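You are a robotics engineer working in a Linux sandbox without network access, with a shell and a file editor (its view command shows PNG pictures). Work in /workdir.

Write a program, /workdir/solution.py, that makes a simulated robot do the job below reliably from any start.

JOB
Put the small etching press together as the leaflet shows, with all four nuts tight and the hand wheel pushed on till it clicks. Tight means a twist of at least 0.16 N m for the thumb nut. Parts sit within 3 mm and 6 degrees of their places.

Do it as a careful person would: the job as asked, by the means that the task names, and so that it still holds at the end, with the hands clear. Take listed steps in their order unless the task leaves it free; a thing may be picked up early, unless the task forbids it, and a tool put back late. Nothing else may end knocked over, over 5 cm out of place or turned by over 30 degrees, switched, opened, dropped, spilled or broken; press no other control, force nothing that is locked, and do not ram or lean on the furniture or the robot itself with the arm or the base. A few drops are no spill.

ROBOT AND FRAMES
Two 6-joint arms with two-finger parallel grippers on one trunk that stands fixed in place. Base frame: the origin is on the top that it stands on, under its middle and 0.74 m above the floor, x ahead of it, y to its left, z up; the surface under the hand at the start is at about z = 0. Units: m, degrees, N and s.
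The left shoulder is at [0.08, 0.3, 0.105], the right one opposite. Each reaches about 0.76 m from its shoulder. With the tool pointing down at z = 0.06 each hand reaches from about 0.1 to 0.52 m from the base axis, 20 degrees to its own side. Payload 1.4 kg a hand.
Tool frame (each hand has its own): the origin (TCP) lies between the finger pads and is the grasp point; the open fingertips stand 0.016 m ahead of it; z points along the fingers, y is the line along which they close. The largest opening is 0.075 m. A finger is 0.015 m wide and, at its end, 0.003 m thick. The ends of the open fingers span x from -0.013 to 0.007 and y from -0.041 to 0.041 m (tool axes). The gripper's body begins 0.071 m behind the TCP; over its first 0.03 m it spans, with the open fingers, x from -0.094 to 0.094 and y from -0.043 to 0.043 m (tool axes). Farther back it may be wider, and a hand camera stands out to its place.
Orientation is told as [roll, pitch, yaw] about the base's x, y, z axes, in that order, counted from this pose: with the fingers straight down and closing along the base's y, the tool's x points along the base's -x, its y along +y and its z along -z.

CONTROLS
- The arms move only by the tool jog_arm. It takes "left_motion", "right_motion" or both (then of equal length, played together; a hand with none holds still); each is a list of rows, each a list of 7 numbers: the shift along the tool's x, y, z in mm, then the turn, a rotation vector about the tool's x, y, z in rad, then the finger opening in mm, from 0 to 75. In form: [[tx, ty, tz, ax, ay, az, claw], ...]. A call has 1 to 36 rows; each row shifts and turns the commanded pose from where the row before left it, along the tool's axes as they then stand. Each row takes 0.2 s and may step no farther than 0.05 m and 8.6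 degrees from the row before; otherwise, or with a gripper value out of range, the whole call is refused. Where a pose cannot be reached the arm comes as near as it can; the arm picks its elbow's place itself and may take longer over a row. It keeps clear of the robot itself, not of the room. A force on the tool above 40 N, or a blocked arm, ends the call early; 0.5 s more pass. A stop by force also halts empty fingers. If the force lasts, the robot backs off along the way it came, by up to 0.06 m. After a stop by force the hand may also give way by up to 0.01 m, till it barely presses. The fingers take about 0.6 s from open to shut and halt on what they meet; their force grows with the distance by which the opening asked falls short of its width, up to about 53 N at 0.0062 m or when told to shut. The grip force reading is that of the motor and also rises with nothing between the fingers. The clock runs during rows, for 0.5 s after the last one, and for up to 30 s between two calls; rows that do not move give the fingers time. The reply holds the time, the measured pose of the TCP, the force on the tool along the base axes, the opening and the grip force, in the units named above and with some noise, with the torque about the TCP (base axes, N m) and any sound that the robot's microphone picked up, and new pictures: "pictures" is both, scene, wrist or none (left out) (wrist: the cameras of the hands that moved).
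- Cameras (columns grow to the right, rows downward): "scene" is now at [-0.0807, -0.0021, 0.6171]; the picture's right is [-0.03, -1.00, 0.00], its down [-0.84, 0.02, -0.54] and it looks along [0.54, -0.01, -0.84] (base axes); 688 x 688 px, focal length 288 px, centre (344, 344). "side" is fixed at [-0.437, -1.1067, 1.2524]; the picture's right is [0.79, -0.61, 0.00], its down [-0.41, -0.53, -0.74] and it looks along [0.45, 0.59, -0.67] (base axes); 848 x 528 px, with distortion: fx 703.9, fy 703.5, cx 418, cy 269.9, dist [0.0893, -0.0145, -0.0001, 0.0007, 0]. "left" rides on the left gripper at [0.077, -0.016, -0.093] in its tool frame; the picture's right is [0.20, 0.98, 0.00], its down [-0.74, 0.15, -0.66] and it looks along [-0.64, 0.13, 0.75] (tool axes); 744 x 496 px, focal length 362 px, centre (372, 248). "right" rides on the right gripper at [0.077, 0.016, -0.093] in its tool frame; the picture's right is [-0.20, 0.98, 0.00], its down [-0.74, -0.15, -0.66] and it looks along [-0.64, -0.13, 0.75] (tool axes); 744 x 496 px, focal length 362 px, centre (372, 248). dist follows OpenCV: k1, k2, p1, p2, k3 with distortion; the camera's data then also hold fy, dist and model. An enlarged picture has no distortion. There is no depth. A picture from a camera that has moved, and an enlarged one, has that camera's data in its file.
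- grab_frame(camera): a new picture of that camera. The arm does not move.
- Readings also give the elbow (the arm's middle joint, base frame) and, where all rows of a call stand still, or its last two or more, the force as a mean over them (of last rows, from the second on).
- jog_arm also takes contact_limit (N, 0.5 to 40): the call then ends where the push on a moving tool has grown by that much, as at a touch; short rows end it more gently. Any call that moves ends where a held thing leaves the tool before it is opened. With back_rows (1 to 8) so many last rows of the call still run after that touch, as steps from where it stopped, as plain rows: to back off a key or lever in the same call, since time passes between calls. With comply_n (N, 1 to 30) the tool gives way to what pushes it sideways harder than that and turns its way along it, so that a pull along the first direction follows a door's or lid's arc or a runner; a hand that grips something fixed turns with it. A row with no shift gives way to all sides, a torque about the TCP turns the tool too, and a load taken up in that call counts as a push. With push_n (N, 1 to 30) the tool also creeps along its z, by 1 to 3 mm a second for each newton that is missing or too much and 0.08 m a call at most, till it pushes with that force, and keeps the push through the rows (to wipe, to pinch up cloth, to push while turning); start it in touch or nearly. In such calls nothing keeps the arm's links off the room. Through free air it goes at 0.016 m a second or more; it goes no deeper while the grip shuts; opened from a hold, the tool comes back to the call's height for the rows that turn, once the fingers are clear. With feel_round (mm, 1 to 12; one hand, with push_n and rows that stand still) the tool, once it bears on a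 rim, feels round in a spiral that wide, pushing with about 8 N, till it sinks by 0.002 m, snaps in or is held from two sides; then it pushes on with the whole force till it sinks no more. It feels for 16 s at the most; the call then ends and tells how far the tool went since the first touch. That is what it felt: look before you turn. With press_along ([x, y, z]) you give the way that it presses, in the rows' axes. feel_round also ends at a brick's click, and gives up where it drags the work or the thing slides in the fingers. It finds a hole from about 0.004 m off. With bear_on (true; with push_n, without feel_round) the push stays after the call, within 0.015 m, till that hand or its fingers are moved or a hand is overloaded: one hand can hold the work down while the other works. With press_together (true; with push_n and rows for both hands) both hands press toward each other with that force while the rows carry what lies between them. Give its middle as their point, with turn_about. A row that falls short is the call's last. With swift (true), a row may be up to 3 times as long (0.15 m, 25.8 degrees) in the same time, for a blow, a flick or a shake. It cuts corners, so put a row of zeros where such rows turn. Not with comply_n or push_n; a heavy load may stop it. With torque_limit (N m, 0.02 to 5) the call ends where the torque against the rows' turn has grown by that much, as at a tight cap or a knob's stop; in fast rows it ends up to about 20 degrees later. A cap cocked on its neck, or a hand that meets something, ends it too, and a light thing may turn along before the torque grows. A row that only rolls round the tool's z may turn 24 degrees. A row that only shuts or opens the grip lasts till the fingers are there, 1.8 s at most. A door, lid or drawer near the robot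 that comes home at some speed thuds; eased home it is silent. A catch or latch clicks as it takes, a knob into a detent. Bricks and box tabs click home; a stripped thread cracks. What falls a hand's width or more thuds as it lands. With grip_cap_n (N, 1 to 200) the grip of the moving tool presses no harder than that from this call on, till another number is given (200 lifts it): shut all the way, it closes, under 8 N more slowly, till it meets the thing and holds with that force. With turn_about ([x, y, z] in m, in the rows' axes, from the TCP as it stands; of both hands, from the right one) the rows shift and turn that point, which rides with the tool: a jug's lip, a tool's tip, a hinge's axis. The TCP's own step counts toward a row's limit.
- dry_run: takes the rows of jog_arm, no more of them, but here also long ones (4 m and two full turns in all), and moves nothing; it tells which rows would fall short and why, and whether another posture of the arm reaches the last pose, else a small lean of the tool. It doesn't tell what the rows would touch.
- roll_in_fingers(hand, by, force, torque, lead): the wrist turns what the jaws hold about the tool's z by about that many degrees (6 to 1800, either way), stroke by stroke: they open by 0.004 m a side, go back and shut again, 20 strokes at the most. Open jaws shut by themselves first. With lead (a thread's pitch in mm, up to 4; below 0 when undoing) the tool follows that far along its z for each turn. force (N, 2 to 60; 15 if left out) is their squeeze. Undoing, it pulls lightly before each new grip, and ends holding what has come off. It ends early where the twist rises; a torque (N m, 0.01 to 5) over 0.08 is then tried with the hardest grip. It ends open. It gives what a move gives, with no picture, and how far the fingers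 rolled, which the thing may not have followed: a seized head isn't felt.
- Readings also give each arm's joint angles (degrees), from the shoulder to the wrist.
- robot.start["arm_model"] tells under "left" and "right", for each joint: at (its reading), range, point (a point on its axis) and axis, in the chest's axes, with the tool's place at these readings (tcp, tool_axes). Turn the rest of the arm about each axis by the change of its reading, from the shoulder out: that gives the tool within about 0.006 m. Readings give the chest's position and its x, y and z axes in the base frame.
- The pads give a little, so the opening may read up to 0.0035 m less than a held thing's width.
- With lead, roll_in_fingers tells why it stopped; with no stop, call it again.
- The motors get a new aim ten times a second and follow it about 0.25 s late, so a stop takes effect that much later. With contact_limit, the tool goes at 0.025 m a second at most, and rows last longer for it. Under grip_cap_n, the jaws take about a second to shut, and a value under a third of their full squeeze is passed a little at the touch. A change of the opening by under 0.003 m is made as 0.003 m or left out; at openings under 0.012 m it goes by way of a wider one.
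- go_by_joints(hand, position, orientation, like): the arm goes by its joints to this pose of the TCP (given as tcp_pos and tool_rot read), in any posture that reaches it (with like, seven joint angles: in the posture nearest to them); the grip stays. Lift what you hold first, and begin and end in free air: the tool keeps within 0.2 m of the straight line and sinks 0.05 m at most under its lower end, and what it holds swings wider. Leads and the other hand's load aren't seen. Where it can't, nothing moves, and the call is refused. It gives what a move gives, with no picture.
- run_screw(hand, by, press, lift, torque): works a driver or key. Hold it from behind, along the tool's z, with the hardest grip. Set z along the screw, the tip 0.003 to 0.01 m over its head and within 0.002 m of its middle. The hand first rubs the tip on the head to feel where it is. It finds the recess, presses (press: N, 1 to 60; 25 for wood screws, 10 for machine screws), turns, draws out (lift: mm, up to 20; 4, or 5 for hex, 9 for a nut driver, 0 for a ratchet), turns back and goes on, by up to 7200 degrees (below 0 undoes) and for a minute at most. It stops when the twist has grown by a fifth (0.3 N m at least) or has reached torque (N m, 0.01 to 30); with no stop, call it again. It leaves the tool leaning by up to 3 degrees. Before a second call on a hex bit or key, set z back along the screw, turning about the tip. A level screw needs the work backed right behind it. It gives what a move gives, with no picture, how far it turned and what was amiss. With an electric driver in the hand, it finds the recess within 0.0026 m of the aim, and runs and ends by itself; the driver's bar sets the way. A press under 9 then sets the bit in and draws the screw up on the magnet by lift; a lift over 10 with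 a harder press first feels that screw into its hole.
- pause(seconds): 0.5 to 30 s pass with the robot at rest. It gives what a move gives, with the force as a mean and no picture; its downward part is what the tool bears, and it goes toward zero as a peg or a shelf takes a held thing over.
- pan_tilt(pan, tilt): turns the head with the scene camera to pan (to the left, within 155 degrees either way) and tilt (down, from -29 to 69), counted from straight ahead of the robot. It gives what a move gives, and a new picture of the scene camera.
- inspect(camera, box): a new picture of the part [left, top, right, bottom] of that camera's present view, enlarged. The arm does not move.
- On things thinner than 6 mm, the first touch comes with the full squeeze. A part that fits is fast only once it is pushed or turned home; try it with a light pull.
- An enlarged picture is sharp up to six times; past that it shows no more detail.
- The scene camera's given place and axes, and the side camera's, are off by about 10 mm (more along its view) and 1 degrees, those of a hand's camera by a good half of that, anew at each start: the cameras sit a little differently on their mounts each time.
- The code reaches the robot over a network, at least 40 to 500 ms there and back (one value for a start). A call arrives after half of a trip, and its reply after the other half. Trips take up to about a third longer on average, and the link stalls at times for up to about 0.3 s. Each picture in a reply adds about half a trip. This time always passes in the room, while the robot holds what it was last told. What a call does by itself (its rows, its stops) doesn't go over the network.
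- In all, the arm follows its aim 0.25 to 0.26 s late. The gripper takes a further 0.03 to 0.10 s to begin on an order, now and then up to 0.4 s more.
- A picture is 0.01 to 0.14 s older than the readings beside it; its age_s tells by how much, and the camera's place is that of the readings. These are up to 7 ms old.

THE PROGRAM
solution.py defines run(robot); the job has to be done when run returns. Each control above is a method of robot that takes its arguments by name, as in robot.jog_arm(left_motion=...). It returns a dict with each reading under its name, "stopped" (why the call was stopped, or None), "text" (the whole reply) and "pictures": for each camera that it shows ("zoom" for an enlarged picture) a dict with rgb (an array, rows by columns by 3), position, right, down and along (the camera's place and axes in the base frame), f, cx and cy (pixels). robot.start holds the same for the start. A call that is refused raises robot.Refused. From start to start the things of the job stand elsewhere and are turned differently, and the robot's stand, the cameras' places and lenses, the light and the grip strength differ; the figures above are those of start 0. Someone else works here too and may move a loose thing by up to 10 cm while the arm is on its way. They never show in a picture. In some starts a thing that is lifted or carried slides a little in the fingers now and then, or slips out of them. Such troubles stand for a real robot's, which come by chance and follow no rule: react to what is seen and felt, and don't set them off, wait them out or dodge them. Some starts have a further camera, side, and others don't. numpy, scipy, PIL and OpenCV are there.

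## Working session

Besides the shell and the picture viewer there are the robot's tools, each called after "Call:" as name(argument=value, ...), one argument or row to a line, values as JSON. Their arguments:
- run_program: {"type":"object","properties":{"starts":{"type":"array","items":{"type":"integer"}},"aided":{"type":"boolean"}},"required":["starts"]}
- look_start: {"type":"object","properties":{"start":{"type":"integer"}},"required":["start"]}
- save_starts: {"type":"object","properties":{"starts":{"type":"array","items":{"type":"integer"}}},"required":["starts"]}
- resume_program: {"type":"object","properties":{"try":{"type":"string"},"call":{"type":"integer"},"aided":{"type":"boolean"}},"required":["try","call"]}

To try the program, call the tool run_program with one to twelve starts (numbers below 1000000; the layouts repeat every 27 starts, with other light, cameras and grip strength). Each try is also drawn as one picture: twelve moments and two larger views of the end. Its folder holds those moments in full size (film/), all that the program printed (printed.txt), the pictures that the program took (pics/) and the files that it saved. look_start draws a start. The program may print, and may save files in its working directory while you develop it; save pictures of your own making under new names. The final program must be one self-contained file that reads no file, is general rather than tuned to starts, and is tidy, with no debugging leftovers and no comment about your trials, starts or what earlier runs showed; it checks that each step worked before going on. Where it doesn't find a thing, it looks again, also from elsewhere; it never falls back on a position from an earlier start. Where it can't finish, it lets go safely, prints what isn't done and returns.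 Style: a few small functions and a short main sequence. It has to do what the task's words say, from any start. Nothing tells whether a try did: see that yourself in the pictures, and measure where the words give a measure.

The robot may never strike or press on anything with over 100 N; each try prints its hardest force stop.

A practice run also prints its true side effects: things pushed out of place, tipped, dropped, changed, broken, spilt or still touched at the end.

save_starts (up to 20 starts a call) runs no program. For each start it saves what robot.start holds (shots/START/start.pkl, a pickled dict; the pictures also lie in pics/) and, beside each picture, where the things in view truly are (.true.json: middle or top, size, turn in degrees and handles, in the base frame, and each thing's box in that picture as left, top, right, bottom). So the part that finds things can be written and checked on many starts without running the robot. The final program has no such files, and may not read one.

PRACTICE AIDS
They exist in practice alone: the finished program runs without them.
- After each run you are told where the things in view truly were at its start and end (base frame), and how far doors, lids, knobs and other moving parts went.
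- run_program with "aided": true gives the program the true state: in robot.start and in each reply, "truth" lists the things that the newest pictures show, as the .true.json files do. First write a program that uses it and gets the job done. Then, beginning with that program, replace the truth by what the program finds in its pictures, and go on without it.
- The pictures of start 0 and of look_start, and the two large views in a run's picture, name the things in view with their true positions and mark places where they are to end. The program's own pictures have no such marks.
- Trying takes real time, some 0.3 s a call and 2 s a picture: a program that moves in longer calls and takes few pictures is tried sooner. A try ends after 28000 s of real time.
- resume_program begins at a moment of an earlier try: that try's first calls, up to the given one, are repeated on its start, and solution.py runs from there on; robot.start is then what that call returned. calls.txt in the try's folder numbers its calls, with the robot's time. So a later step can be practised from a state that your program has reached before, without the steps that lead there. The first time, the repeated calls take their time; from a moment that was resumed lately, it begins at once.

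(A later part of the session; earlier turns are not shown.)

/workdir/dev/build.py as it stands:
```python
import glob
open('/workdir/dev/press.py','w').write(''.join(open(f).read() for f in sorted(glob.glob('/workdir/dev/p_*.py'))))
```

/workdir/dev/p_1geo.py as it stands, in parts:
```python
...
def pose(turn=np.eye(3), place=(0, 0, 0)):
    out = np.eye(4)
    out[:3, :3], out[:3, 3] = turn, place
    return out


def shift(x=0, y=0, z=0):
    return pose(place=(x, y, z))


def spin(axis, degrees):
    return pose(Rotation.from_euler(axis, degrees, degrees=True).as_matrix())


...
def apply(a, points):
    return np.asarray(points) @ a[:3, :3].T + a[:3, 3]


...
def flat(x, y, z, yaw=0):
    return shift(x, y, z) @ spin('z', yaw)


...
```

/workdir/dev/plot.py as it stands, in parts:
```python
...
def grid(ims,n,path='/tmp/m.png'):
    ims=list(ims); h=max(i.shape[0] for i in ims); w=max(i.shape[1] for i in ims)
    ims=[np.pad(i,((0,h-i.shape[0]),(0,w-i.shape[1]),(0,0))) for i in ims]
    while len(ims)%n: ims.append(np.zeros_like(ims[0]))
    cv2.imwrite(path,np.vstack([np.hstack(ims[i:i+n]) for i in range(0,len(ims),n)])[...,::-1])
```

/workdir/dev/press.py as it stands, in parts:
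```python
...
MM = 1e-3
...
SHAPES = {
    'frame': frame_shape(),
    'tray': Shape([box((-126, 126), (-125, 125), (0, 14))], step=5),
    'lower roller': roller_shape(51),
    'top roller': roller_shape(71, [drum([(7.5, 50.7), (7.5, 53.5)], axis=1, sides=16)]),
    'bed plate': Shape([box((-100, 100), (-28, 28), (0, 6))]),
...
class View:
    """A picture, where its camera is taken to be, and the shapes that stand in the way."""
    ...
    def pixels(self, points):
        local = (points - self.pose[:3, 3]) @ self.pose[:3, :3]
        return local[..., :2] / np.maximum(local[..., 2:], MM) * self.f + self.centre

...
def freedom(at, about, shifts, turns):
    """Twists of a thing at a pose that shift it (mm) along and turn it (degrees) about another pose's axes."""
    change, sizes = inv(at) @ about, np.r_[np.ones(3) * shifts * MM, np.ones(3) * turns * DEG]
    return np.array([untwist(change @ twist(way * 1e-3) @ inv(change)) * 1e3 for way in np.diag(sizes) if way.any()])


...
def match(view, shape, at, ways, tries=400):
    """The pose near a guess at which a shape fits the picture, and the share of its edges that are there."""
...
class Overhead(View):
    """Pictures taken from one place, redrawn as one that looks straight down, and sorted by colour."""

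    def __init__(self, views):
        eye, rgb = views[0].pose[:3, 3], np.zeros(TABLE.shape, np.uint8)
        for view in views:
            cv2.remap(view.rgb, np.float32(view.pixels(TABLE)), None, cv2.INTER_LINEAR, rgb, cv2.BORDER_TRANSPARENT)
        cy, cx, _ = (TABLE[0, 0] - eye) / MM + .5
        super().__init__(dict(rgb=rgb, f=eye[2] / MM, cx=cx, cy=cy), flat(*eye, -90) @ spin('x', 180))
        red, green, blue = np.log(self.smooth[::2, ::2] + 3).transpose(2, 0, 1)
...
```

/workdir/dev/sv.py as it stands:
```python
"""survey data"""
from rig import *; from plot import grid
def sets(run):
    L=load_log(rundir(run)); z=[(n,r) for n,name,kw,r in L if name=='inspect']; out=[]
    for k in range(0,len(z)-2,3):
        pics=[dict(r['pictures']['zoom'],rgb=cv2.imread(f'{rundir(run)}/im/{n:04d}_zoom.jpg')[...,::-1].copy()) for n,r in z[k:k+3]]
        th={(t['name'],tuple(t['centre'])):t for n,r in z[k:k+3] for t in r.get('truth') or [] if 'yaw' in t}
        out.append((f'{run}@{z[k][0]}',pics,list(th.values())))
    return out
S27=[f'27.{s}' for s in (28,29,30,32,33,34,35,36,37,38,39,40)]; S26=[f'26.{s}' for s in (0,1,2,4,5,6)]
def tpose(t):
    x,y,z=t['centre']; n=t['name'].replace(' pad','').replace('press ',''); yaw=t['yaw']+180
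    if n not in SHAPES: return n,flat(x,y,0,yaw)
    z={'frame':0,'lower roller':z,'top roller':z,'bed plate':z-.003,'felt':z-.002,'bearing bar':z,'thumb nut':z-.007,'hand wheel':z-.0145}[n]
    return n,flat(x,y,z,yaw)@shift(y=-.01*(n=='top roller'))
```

View /tmp/m.png

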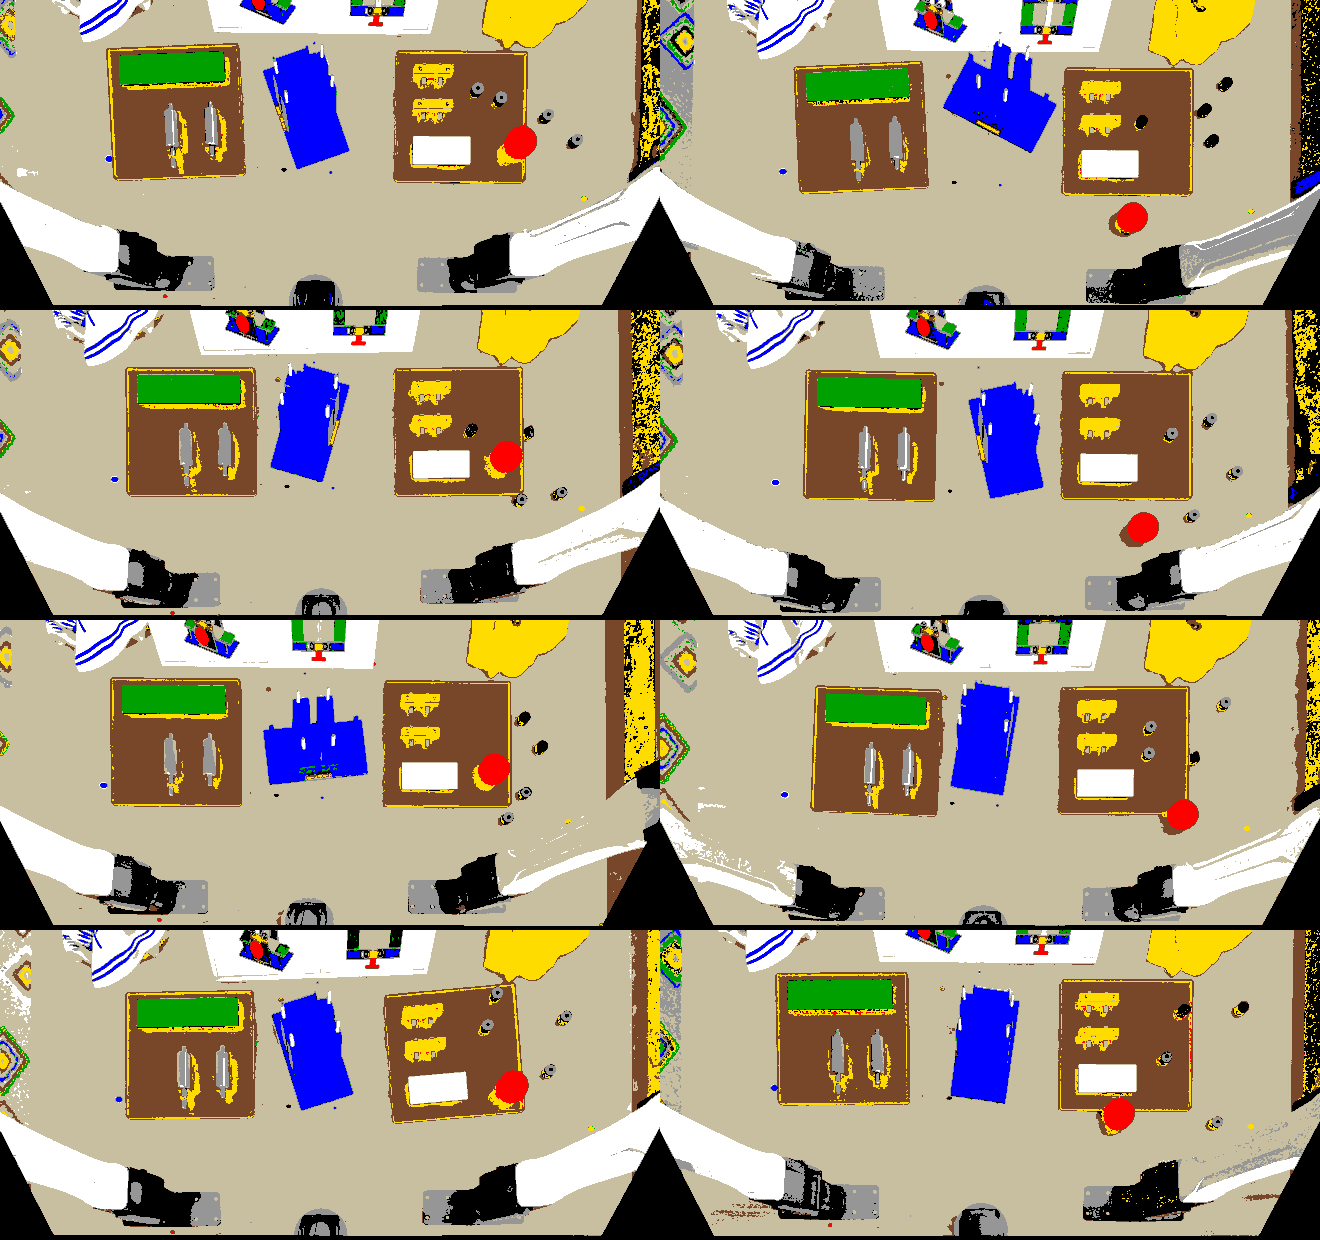

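```bash
cd /workdir/dev; cat > p_4find.py <<'E'
# ---------------------------------------------------------------- finding things

# Against the table's: log of red to green, of blue to green and of brightness; then how far each strays.
COLOURS = {
    'table': (0, 0, -.2, .08, .06, .35), 'shade': (.2, -.1, -1.8, .2, .16, .5), 'brown': (.3, -.09, -.85, .13, .09, .4),
    'blue': (-.49, .41, -1.25, .22, .15, .6), 'grey': (-.06, .12, -1.1, .1, .08, .7),
    'green': (-.24, 0, -1, .1, .1, .45), 'white': (-.07, .13, .3, .08, .07, .2),
    'brass': (.15, -.6, -.5, .15, .25, .8), 'red': (.78, .06, -.55, .3, .12, .6),
}
LOOKS = {  # colour, and the height at which each lies
    'frame': ('blue', 0), 'tray': ('brown', 0), 'lower roller': ('grey', .019), 'bed plate': ('green', .013),
    'felt': ('white', .013), 'bearing bar': ('brass', .016), 'thumb nut': ('grey', .002), 'hand wheel': ('red', .003),
}
TABLE = np.dstack(np.meshgrid(np.arange(.62, 0, -MM), np.arange(.64, -.68, -MM), 0, indexing='ij'))


class Overhead(View):
    """Pictures taken from one place, redrawn as one that looks straight down, and sorted by colour."""

    def __init__(self, views):
        eye, rgb = views[0].pose[:3, 3], np.zeros(TABLE.shape, np.uint8)
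        for view in views:
            cv2.remap(view.rgb, np.float32(view.pixels(TABLE)), None, cv2.INTER_LINEAR, rgb, cv2.BORDER_TRANSPARENT)
        cy, cx, _ = (TABLE[0, 0] - eye) / MM + .5
        super().__init__(dict(rgb=rgb, f=eye[2] / MM, cx=cx, cy=cy), flat(*eye, -90) @ spin('x', 180))
        red, green, blue = np.log(self.smooth[::2, ::2] + 3).transpose(2, 0, 1)
        tint, shown = np.dstack([red - green, blue - green, (red + green + blue) / 3]), rgb[::2, ::2].any(2)
        tint -= np.median(tint[shown & (tint[..., 2] > np.quantile(tint[shown, 2], .6))], 0)
        costs = [(((tint - c[:3]) / c[3:]) ** 2 / 2 + np.log(c[3:])).sum(2) for c in COLOURS.values()]
        self.colours = np.where(shown, np.array(list(COLOURS))[np.argmin(costs, 0)], '')

    def blobs(self, name, count):
        """Poses at which a thing's footprint covers its colour and its surroundings do not."""
        (colour, height), corners, merits = LOOKS[name], SHAPES[name].corners, []
        size, eye = int(norm(corners[:, :2], axis=1).max() / .002) + 6, self.pose[:3, 3]
        for yaw in range(0, 180, 10):
            inside = np.zeros((2 * size + 1,) * 2, np.float32)
            outline = size - apply(spin('z', yaw), corners)[:, 1::-1] / .002
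            cv2.fillConvexPoly(inside, cv2.convexHull(np.int32(outline.round())), 1)
            ring = cv2.dilate(inside, np.ones((9, 9))) - inside
            merits.append(cv2.filter2D(np.float32(self.colours == colour), -1, inside / inside.sum() - ring / ring.sum()))
        cells = np.indices(self.colours.shape).T.swapaxes(0, 1)[..., ::-1] * 2
        rays = np.dstack([cells - self.centre, np.full(self.colours.shape, self.f)]) @ self.pose[:3, :3].T
        places = eye + rays * (height + np.median(corners[:, 2]) - eye[2]) / rays[..., 2:]
        merit = np.max(merits, 0) * (places[..., 0] > .08) * (places[..., 0] < .52)
        for _ in range(count):
            best = np.unravel_index(merit.argmax(), merit.shape)
            if merit[best] > .2:
                yield flat(*places[best][:2], height, 10 * np.argmax([m[best] for m in merits])), merit[best]
            merit[norm(places - places[best], axis=2) < size * .0015] = 0

    def fit(self, shape, guess, spread=1):
        ways = np.vstack([freedom(guess, guess, (4 * spread, 4 * spread, 0), (0, 0, 4 * spread)),
                          freedom(guess, shift(*self.pose[:3, 3]), (0, 0, 10), 0)])
        return match(self, shape, guess, ways, 200 * spread ** 2)
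E
python3 build.py
cat > sv2.py <<'E'
from sv import *
import time
ims=[]; N={'frame':1,'tray':2,'lower roller':2,'bearing bar':2,'thumb nut':4}; good={}; bad={}; lost=[]
for run in (S27+S26)[int(sys.argv[1]):int(sys.argv[2])]:
    tag,pics,th=sets(run)[0]; t0=time.time(); top=Overhead([View(p) for p in pics]); T=[tpose(t) for t in th]
    for name in LOOKS:
        k=0
        for g,m in top.blobs(name,N.get(name,1)+(4 if name not in('frame','tray') else 0)):
            if name=='frame': at,s=max((top.fit(SHAPES[name],g@spin('z',y),3) for y in range(0,180,30)),key=lambda r:r[1])
            else: at,s=top.fit(SHAPES[name],g,3 if name=='tray' else 1)
            d=min([norm((a[:2,3]-at[:2,3])) for n,a in T if name[-4:] in n]+[1])
            if d<.045: good.setdefault(name,[]).append((round(m,2),round(s,2))); k+=1
            else: bad.setdefault(name,[]).append((round(float(m+s),2),round(float(m),2),round(float(s),2),run,at[:2,3].round(2).tolist()))
        if k!=N.get(name,1): lost.append((run,name,k))
    pal=dict(zip(COLOURS,[(200,190,160),(60,30,20),(120,70,40),(0,0,255),(150,150,150),(0,160,0),(255,255,255),(255,220,0),(255,0,0)])); im=np.zeros(top.colours.shape+(3,),np.uint8)
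    for c,v in pal.items(): im[top.colours==c]=v
    ims.append(im)
print(time.time()-t0,lost)
for n,v in good.items(): v=np.array(v); print(n,'colour',np.sort(v[:,0])[:4].round(2),'edge',np.sort(v[:,1])[:4],'sum',np.sort(v.sum(1))[:3].round(2),'BAD',sorted(bad.get(n,[]))[::-1][:4])
grid(ims[8:12],2)
E
python3 sv2.py 0 18
```

```text
7.70259165763855 [('27.28', 'bearing bar', 4), ('27.29', 'lower roller', 3), ('27.29', 'bearing bar', 3), ('27.30', 'thumb nut', 3), ('27.32', 'tray', 1), ('27.32', 'bearing bar', 3), ('27.33', 'lower roller', 0), ('27.34', 'tray', 1), ('27.34', 'bearing bar', 3), ('27.34', 'thumb nut', 3), ('27.35', 'lower roller', 0), ('27.35', 'bearing bar', 5), ('27.35', 'hand wheel', 2), ('27.36', 'tray', 1), ('27.36', 'bearing bar', 4), ('27.37', 'tray', 1), ('27.37', 'bearing bar', 3), ('27.38', 'tray', 1), ('27.38', 'lower roller', 0), ('27.39', 'tray', 1), ('27.39', 'bearing bar', 3), ('27.40', 'lower roller', 0), ('26.0', 'tray', 1), ('26.0', 'lower roller', 0), ('26.0', 'bearing bar', 4), ('26.0', 'thumb nut', 3), ('26.1', 'felt', 2), ('26.1', 'bearing bar', 3), ('26.2', 'bearing bar', 4), ('26.4', 'tray', 1), ('26.4', 'bearing bar', 3), ('26.5', 'tray', 1), ('26.5', 'felt', 2), ('26.5', 'bearing bar', 3), ('26.6', 'bearing bar', 3)]
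frame colour [0.6  0.62 0.66 0.66] edge [0.43 0.52 0.55 0.55] sum [1.1  1.24 1.27] BAD []
tray colour [0.39 0.41 0.41 0.41] edge [0.6  0.69 0.71 0.76] sum [1.02 1.1  1.13] BAD [(1.49, 0.57, 0.92, '26.0', [0.39, -0.23]), (1.43, 0.46, 0.98, '27.34', [0.37, 0.21]), (1.36, 0.58, 0.78, '27.37', [0.35, -0.22]), (1.31, 0.47, 0.84, '27.39', [0.36, -0.23])]
lower roller colour [0.28 0.34 0.41 0.46] edge [0.52 0.64 0.64 0.66] sum [0.86 1.04 1.11] BAD [(1.19, 0.46, 0.74, '26.4', [0.18, -0.66]), (1.16, 0.56, 0.59, '27.39', [0.11, -0.56]), (1.08, 0.52, 0.56, '26.0', [0.23, -0.65]), (1.02, 0.58, 0.45, '27.34', [0.26, -0.65])]
bed plate colour [0.71 0.73 0.76 0.77] edge [0.67 0.69 0.69 0.72] sum [1.4  1.48 1.52] BAD [(0.96, 0.43, 0.54, '27.34', [0.43, 0.13]), (0.95, 0.46, 0.49, '27.33', [0.45, 0.2]), (0.94, 0.46, 0.48, '27.30', [0.45, 0.17]), (0.93, 0.47, 0.46, '27.38', [0.38, 0.31])]
felt colour [0.33 0.35 0.82 0.88] edge [0.23 0.33 0.58 0.59] sum [0.56 0.68 1.49] BAD [(1.12, 0.6, 0.53, '27.30', [0.18, -0.52]), (1.12, 0.48, 0.64, '27.38', [0.51, 0.04]), (1.11, 0.62, 0.49, '27.39', [0.15, -0.52]), (1.03, 0.53, 0.5, '27.39', [0.17, -0.57])]
bearing bar colour [0.24 0.26 0.26 0.27] edge [0.29 0.29 0.33 0.34] sum [0.57 0.59 0.6 ] BAD [(0.99, 0.45, 0.54, '26.6', [0.52, -0.34]), (0.98, 0.28, 0.7, '27.33', [0.52, 0.62]), (0.97, 0.48, 0.49, '27.38', [0.5, -0.22]), (0.97, 0.35, 0.61, '26.6', [0.51, -0.39])]
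thumb nut colour [0.56 0.59 0.61 0.65] edge [0.83 0.91 0.96 0.97] sum [1.54 1.58 1.6 ] BAD [(1.34, 0.64, 0.7, '27.36', [0.34, 0.21]), (1.3, 0.64, 0.66, '27.29', [0.3, 0.25]), (1.29, 0.64, 0.65, '26.5', [0.32, 0.24]), (1.26, 0.59, 0.66, '26.2', [0.33, 0.19])]
hand wheel colour [0.2  0.73 0.73 0.74] edge [0.66 0.83 0.84 0.85] sum [0.86 1.58 1.61] BAD [(0.75, 0.25, 0.5, '27.38', [0.52, 0.2])]
```

```bash
cd /workdir; ls dev; wc -l dev/p_*.py; ls runs | tail -30
```

```text
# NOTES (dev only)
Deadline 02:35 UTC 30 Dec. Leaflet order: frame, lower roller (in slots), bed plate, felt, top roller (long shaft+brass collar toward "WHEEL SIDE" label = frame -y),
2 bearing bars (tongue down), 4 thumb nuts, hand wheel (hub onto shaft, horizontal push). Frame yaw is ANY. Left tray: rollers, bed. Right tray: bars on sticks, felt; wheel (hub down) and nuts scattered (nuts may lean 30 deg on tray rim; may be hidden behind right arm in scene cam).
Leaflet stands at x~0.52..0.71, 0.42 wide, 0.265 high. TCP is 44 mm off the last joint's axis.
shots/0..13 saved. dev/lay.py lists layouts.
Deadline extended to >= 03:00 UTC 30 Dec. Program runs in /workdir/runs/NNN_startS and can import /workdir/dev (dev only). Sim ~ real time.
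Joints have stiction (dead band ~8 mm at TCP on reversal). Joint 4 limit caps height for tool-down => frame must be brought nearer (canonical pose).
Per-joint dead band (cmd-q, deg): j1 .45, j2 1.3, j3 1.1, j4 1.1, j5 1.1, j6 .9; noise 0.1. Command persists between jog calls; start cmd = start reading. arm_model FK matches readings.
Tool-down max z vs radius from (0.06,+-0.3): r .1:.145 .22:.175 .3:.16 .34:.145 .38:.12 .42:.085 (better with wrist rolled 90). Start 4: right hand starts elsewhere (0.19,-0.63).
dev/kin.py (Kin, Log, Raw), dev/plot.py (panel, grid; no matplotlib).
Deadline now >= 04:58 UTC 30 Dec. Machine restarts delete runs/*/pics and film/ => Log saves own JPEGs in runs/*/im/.
Wrist cam: fingers enter from picture bottom, tips near (283,225)/(510,187) right cam at 75 mm; camera is a ~25mm cube on a stalk. Pole base near (0.04,0).
__pycache__
a1.py
bfit.py
build.py
c1.py
f1.pkl
f1.py
f2.pkl
f2.py
f3.py
f4.py
fm.py
k1.py
k2.py
k3.py
kin.py
lay.py
lay2.py
lg.py
mot.py
p_1geo.py
p_2vis.py
p_3arm.py
p_4find.py
p_5job.py
p_6part.py
p_7nut.py
p_8wheel.py
p_9main.py
pfit.py
plot.py
press.py
rig.py
s1.py
s2.py
show.py
sol_full26.py
sv.py
sv1.py
sv2.py
t1.py
tt.py
v1.py
vis.py
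w1.py
w2.py
w3.py
w4.py
  208 dev/p_1geo.py
  119 dev/p_2vis.py
  266 dev/p_3arm.py
   55 dev/p_4find.py
  114 dev/p_5job.py
  153 dev/p_6part.py
   49 dev/p_7nut.py
   62 dev/p_8wheel.py
   55 dev/p_9main.py
 1081 total
014_start3
015_start3
016_start3
017_start3
018_start3
019_start3
020_start3
021_start3
022_start3
023_start3
024_start3
025_start3
026_start0
026_start1
026_start2
026_start4
026_start5
026_start6
027_start28
027_start29
027_start30
027_start32
027_start33
027_start34
027_start35
027_start36
027_start37
027_start38
027_start39
027_start40
```

```bash
cd /workdir/dev; cat p_1geo.py p_2vis.py
```

```text
"""Assemble the small etching press.

Every part has a solid model that is matched to the edges in the pictures. The hand cameras measure
the held part against the frame, and the arms are steered joint by joint through their friction.
"""
import contextlib
import copy
import functools
from typing import NamedTuple

import cv2
import numpy as np
from numpy.linalg import inv, norm
from scipy.optimize import least_squares
from scipy.spatial import ConvexHull
from scipy.spatial.transform import Rotation

MM = 1e-3
DEG = np.pi / 180


class Trouble(Exception):
    """A step did not work out."""


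# ---------------------------------------------------------------- poses (4 x 4, metres)

def rot(vector):
    return Rotation.from_rotvec(vector).as_matrix()


def pose(turn=np.eye(3), place=(0, 0, 0)):
    out = np.eye(4)
    out[:3, :3], out[:3, 3] = turn, place
    return out


def shift(x=0, y=0, z=0):
    return pose(place=(x, y, z))


def spin(axis, degrees):
    return pose(Rotation.from_euler(axis, degrees, degrees=True).as_matrix())


def twist(step):
    return pose(rot(step[3:]), step[:3])


def untwist(a):
    return np.r_[a[:3, 3], Rotation.from_matrix(a[:3, :3]).as_rotvec()]


def apply(a, points):
    return np.asarray(points) @ a[:3, :3].T + a[:3, 3]


def between(a, b, share):
    return a @ twist(share * untwist(inv(a) @ b))


def gap(a, b):
    """The shift and the turn that lead from a to b, along the outer axes."""
    return np.r_[b[:3, 3] - a[:3, 3], Rotation.from_matrix(b[:3, :3] @ a[:3, :3].T).as_rotvec()]


def yaw_of(a):
    return np.arctan2(a[1, 0], a[0, 0]) / DEG


def wrap(degrees):
    return (degrees + 180) % 360 - 180


def flat(x, y, z, yaw=0):
    return shift(x, y, z) @ spin('z', yaw)


def upright(a, z=0):
    return flat(*a[:2, 3], z, yaw_of(a))


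def pinch(x, y, z, heading, lean=0):
    """A tool pose with the fingertips at this point; lean tips the fingers away from the camera."""
    return flat(x, y, z, heading) @ spin('y', 180 - lean) @ shift(z=-15.5 * MM)


# ---------------------------------------------------------------- solid models (given in mm)

def box(xs, ys, zs):
    return [(x, y, z) for x in xs for y in ys for z in zs]


def drum(rings, at=(0, 0, 0), axis=2, sides=32):
    t = np.arange(sides) * 2 * np.pi / sides
    points = [np.c_[r * np.cos(t), r * np.sin(t), np.full(sides, h)] for r, h in rings]
    return np.roll(np.vstack(points), axis - 2, 1) + at


def hull_edges(corners, step):
    """Points along the edges of a convex piece: place, direction and both faces' normals."""
    hull, rows = ConvexHull(corners), []
    for i, (face, others) in enumerate(zip(hull.simplices, hull.neighbors)):
        for j, other in enumerate(others):
            n1, n2 = hull.equations[[i, other], :3]
            if other > i and n1 @ n2 < 0.9999:
                a, b = corners[np.delete(face, j)]
                count = max(1, round(norm(b - a) / step))
                rows += [np.r_[a + (b - a) * (k + .5) / count, (b - a) / norm(b - a), n1, n2] for k in range(count)]
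    return np.array(rows)


def ring_edges(radius, x, y, z):
    t = np.arange(20) * np.pi / 10
    out, up = np.c_[np.cos(t), np.sin(t), 0 * t], np.tile([0., 0, 1], (len(t), 1))
    return np.c_[(out * radius + (x, y, z)) * MM, np.cross(up, out), up, up]


class Shape:
    """Convex pieces with their edges; plain pieces only hide things, rings are circles on top faces."""

    def __init__(self, pieces, plain=(), rings=(), step=2.0):
        corners = [np.array(piece, float) * MM for piece in (*pieces, *plain)]
        self.corners = np.vstack(corners)
        self.planes = [np.unique(ConvexHull(c).equations.round(7), axis=0) for c in corners]
        edges = [self.exposed(hull_edges(c, step * MM), k) for k, c in enumerate(corners[:len(pieces)])]
        self.edges = np.vstack(edges + [ring_edges(*ring) for ring in rings])

    def exposed(self, edges, own):
        for a, b in ((6, 9), (9, 6)):
            for k, planes in enumerate(self.planes):
                beside = edges[:, :3] + .2 * MM * (edges[:, a:a + 3] - .5 * edges[:, b:b + 3])
                edges = edges[((beside @ planes[:, :3].T + planes[:, 3]).max(1) > 0) | (k == own)]
        return edges

    def plus(self, other, at, exact):
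        """This shape with another on it, whose edges count only where its place is exact."""
        both = copy.copy(self)
        both.planes = self.planes + [planes @ inv(at) for planes in other.planes]
        if exact:
            ways = (other.edges[:, 3:].reshape(-1, 3) @ at[:3, :3].T).reshape(-1, 9)
            both.edges = np.vstack([self.edges, np.c_[apply(at, other.edges[:, :3]), ways]])
        return both

    def hides(self, eye, points):
        rays = points - eye
        end, hidden = 1 - .4 * MM / norm(rays, axis=1), np.zeros(len(points), bool)
        for planes in self.planes:
            slope = rays @ planes[:, :3].T + 1e-13
            t = -(planes[:, :3] @ eye + planes[:, 3] + .03 * MM) / slope
            hidden |= np.where(slope < 0, t, 0).max(1, initial=0) < np.minimum(np.where(slope > 0, t, 9).min(1), end)
        return hidden

    def seen_from(self, eye):
        """The visible edge points, and how much each counts: outlines more than creases."""
        e = self.edges
        rays = (eye - e[:, :3]) / norm(eye - e[:, :3], axis=1)[:, None]
        a, b, bend = (e[:, 6:9] * rays).sum(1), (e[:, 9:] * rays).sum(1), (e[:, 6:9] * e[:, 9:]).sum(1)
        facing = np.minimum(a, b) > .15
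        weight = np.where((a * b < 0) | facing & (bend > .9999), 1, .4 * (facing & (bend < .8)))
        keep = weight > 0
        keep[keep] = ~self.hides(eye, e[keep, :3])
        return e[keep], weight[keep]


def frame_shape():
    pieces = [box((-99.6, 99.6), (-54.4, 54.4), (1.4, 6.7))]
    for a in (1, -1):
        pieces += [box((a * 75.2, a * 84.9), (-33.5, 33.5), (6.7, 38.2)), box((-5.6, 5.6), (a * 35.1, a * 46.9), (6.7, 19.6))]
        for b in (1, -1):
            post = ((5.6, 6.7), (43.6, 6.7), (35.7, 77.6), (8.2, 77.6), (5.6, 74.9))
            pieces += [[(a * x, b * y, z) for y in (35.1, 46.9) for x, z in post],
                       drum([(3.2, 77.6), (3.2, 98), (1.8, 100)], (a * 26, b * 41, 0), sides=16),
                       box((a * 75.2, a * 84.9), (b * 30.8, b * 33.5), (38.2, 42.9))]
    return Shape(pieces, step=2.5)


def roller_shape(front, collar=()):
    return Shape([drum([(12.5, -33.7), (14, -32.2), (14, 32.2), (12.5, 33.7)], axis=1),
                  drum([(5, -33.7), (5, -49.8), (4, -50.8)], axis=1, sides=16),
                  drum([(5, 33.7), (5, front - 1), (4, front)], axis=1, sides=16), *collar])


@functools.cache
def finger_shape(opening):
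    tip, knee = box((-6.5, 5.5), (0, 2.76), (15.5,)), box((-27.4, 7.2), (0, 6.4), (-12.8,))
    root, block = box((-55.8, 7.2), (2.05, 19.3), (-44.1,)), box((-60, 7.3), (1.9, 22), (-44.1, -66))

    def both(*pieces):
        return [[(x, side * (y + opening / 2), z) for x, y, z in piece] for piece in pieces for side in (1, -1)]
    return Shape(both(tip + knee, knee + root), both(block) + [box((-94, -15), (-62, 62), (-62, -100))], step=1.5)


SHAPES = {
    'frame': frame_shape(),
    'tray': Shape([box((-126, 126), (-125, 125), (0, 14))], step=5),
    'lower roller': roller_shape(51),
    'top roller': roller_shape(71, [drum([(7.5, 50.7), (7.5, 53.5)], axis=1, sides=16)]),
    'bed plate': Shape([box((-100, 100), (-28, 28), (0, 6))]),
    'felt': Shape([box((-55, 55), (-26, 26), (0, 4))]),
    'bearing bar': Shape([box((-37, 37), (-8, 8), (0, 9.8)), box((-4.9, 4.9), (-5.7, 5.7), (-9, 0))],
                         rings=[(3.7, x, 0, 9.8) for x in (26, -26)]),
    'thumb nut': Shape([drum([(11.3, 4.1), (11.3, 14)])], [drum([(7, 0), (7, 4.1)])], [(3.2, 0, 0, 14)]),
    'hand wheel': Shape([drum([(26, 17), (28, 19), (28, 26.2), (26, 28.2)]), drum([(10, 0), (10, 17)])],
                        rings=[(7.8, 0, 0, 29), (22, 0, 0, 28.2)]),
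}


# ---------------------------------------------------------------- matching models to pictures

class View:
    """A picture, where its camera is taken to be, and the shapes that stand in the way."""

    def __init__(self, picture, place=None, blockers=()):
        self.rgb, self.f = picture['rgb'], picture['f']
        self.centre = np.array([picture['cx'], picture['cy']]) - .5
        self.size = np.array(self.rgb.shape[1::-1])
        self.pose = camera_pose(picture) if place is None else place
        self.blockers = list(blockers)
        self.smooth = cv2.GaussianBlur(self.rgb.astype(np.float32), (0, 0), .8)

    def move(self, place):
        self.blockers = [(shape, place @ inv(self.pose) @ at) for shape, at in self.blockers]
        self.pose = place

    def pixels(self, points):
        local = (points - self.pose[:3, 3]) @ self.pose[:3, :3]
        return local[..., :2] / np.maximum(local[..., 2:], MM) * self.f + self.centre

    def outline(self, shape, at):
        """The visible edge points of a shape, their pixels, their normals in the picture, their weights."""
        eye = self.pose[:3, 3]
        edges, weight = shape.seen_from(apply(inv(at), eye))
        points = apply(at, edges[:, :3])
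        pixels = self.pixels(points)
        keep = ((pixels > 4) & (pixels < self.size - 5)).all(1)
        for other, place in self.blockers:
            keep[keep] = ~other.hides(apply(inv(place), eye), apply(inv(place), points[keep]))
        along = self.pixels(points + .1 * MM * edges[:, 3:6] @ at[:3, :3].T) - pixels
        normals = along[:, ::-1] * (1, -1) / (norm(along, axis=1)[:, None] + 1e-12)
        return edges[keep, :3], pixels[keep], normals[keep], weight[keep]

    def nearest(self):
        """For each of twelve directions and each pixel, the nearest edge of that direction."""
        gx, gy = (cv2.Sobel(np.sqrt(self.smooth), -1, k, 1 - k) * 12.5 for k in (1, 0))
        edge = cv2.Canny(gx.astype(np.int16), gy.astype(np.int16), 12, 24, L2gradient=True) > 0
        angle, maps = .5 * np.arctan2(2 * (gx * gy).sum(2), (gx * gx - gy * gy).sum(2)), []
        for way in np.arange(12) * np.pi / 12:
            on = edge & (np.abs(np.sin(angle - np.float32(way))) < .3)
            on[0, 0] = True
            label = cv2.distanceTransformWithLabels(np.uint8(~on), cv2.DIST_L2, 5, labelType=cv2.DIST_LABEL_PIXEL)[1]
            maps.append(np.argwhere(on)[:, ::-1].astype(np.int16)[label - 1])
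        return np.array(maps)

    def probe(self, pixels, normals, reach):
        """How far along each normal the best edge lies, and how strong it is."""
        steps = np.arange(-reach - 1, reach + 1.1, .5)
        line = pixels[:, None] + steps[:, None] * normals[:, None]
        profile = sum(cv2.remap(self.smooth, np.float32(line + side * normals[:, None, ::-1] * (1, -1)), None,
                                cv2.INTER_LINEAR, borderMode=cv2.BORDER_REPLICATE) for side in (-1.5, 0, 1.5)) / 3
        slope = norm((profile[:, 2:] - profile[:, :-2]) / np.sqrt(4 * profile.mean(1, keepdims=True) + 20), axis=2)
        a, b, c, steps = slope[:, :-2], slope[:, 1:-1], slope[:, 2:], steps[2:-2]
        merit = np.sqrt(b) * ((b >= a) & (b > c)) * np.exp(-(steps / reach) ** 2)
        best = np.arange(len(pixels)), merit.argmax(1)
        a, b, c = a[best], b[best], c[best]
        return steps[best[1]] + .25 * (a - c) / np.minimum(a - 2 * b + c, -1e-6), b * (merit[best] > 0)

    def slopes(self, at, points, normals, freedom):
        start = self.pixels(apply(at, points))
        moved = [self.pixels(apply(at @ twist(way * 1e-3), points)) for way in freedom]
        return ((np.array(moved) - start) * normals).sum(2).T * 1e3


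def camera_pose(picture):
    axes = np.c_[picture['right'], picture['down'], picture['along']]
    return pose(Rotation.from_matrix(axes).as_matrix(), picture['position'])


def freedom(at, about, shifts, turns):
    """Twists of a thing at a pose that shift it (mm) along and turn it (degrees) about another pose's axes."""
    change, sizes = inv(at) @ about, np.r_[np.ones(3) * shifts * MM, np.ones(3) * turns * DEG]
    return np.array([untwist(change @ twist(way * 1e-3) @ inv(change)) * 1e3 for way in np.diag(sizes) if way.any()])


def search(view, shape, at, ways, tries):
    """Slide many guesses onto the nearest edges; gives the best as amounts of the ways."""
    points, _, normals, weight = view.outline(shape, at)
    points, normals, weight = (a[::len(points) // 200 + 1] for a in (points, normals, weight))
    slopes, weight = view.slopes(at, points, normals, ways), weight * 12 / weight.sum()
    squares = (slopes[:, :, None] * slopes[:, None]).reshape(len(points), -1)
    direction = np.round(np.arctan2(normals[:, 1], normals[:, 0]) * 12 / np.pi).astype(int) % 12
    guesses = np.random.default_rng(0).normal(size=(tries, len(ways))) * np.linspace(0, 1.8, tries)[:, None]
    for scale in (12, 9, 7, 5, 4, 4, 3, 3, 2, 2, 1.5):
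        steps = guesses @ ways
        pixels = view.pixels(apply(at, points @ rot(steps[:, 3:]).transpose(0, 2, 1) + steps[:, None, :3]))
        cell = np.clip(pixels.round(), 0, view.size - 1).astype(int)
        miss = view.nearest[direction, cell[..., 1], cell[..., 0]] - pixels
        close = 1 / (1 + (miss ** 2).sum(2) / scale ** 2)
        order = np.argsort(.02 * (guesses ** 2).sum(1) - close @ weight)
        trust = close ** 2 * weight * 4 / scale ** 2
        stiffness = (trust @ squares).reshape(len(guesses), len(ways), -1) + .3 * np.eye(len(ways))
        pull = (trust * (miss * normals).sum(2)) @ slopes - .1 * guesses
        guesses = (guesses + np.linalg.solve(stiffness, pull[..., None])[..., 0])[order[:max(20, len(order) * 3 // 4)]]
    return guesses[0]


def match(view, shape, at, ways, tries=400):
    """The pose near a guess at which a shape fits the picture, and the share of its edges that are there."""
    if len(view.outline(shape, at)[0]) < 15:
        return at, 0.
    amounts = search(view, shape, at, ways, tries)
    at = at @ twist(amounts @ ways)
    for reach in (5, 4, 3, 2, 2):
        points, pixels, normals, weight = view.outline(shape, at)
        if len(points) < 15:
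            return at, 0.
        offset, strength = view.probe(pixels, normals, reach)
        slopes, more = view.slopes(at, points, normals, ways), np.zeros(len(ways))
        for _ in range(4):
            rest = offset - slopes @ more
            trust = np.clip((strength - .15) / .6, 0, 1) / (1 + (rest / (.35 * reach)) ** 2) ** 2 / (.6 * reach) ** 2
            more = np.linalg.solve(slopes.T @ (slopes * trust[:, None]) + np.eye(len(ways)), slopes.T @ (trust * offset) - amounts)
        amounts, at = amounts + more, at @ twist(more @ ways)
    return at, np.average((np.abs(rest) < 1.2) & (strength > .25), weights=weight)
```

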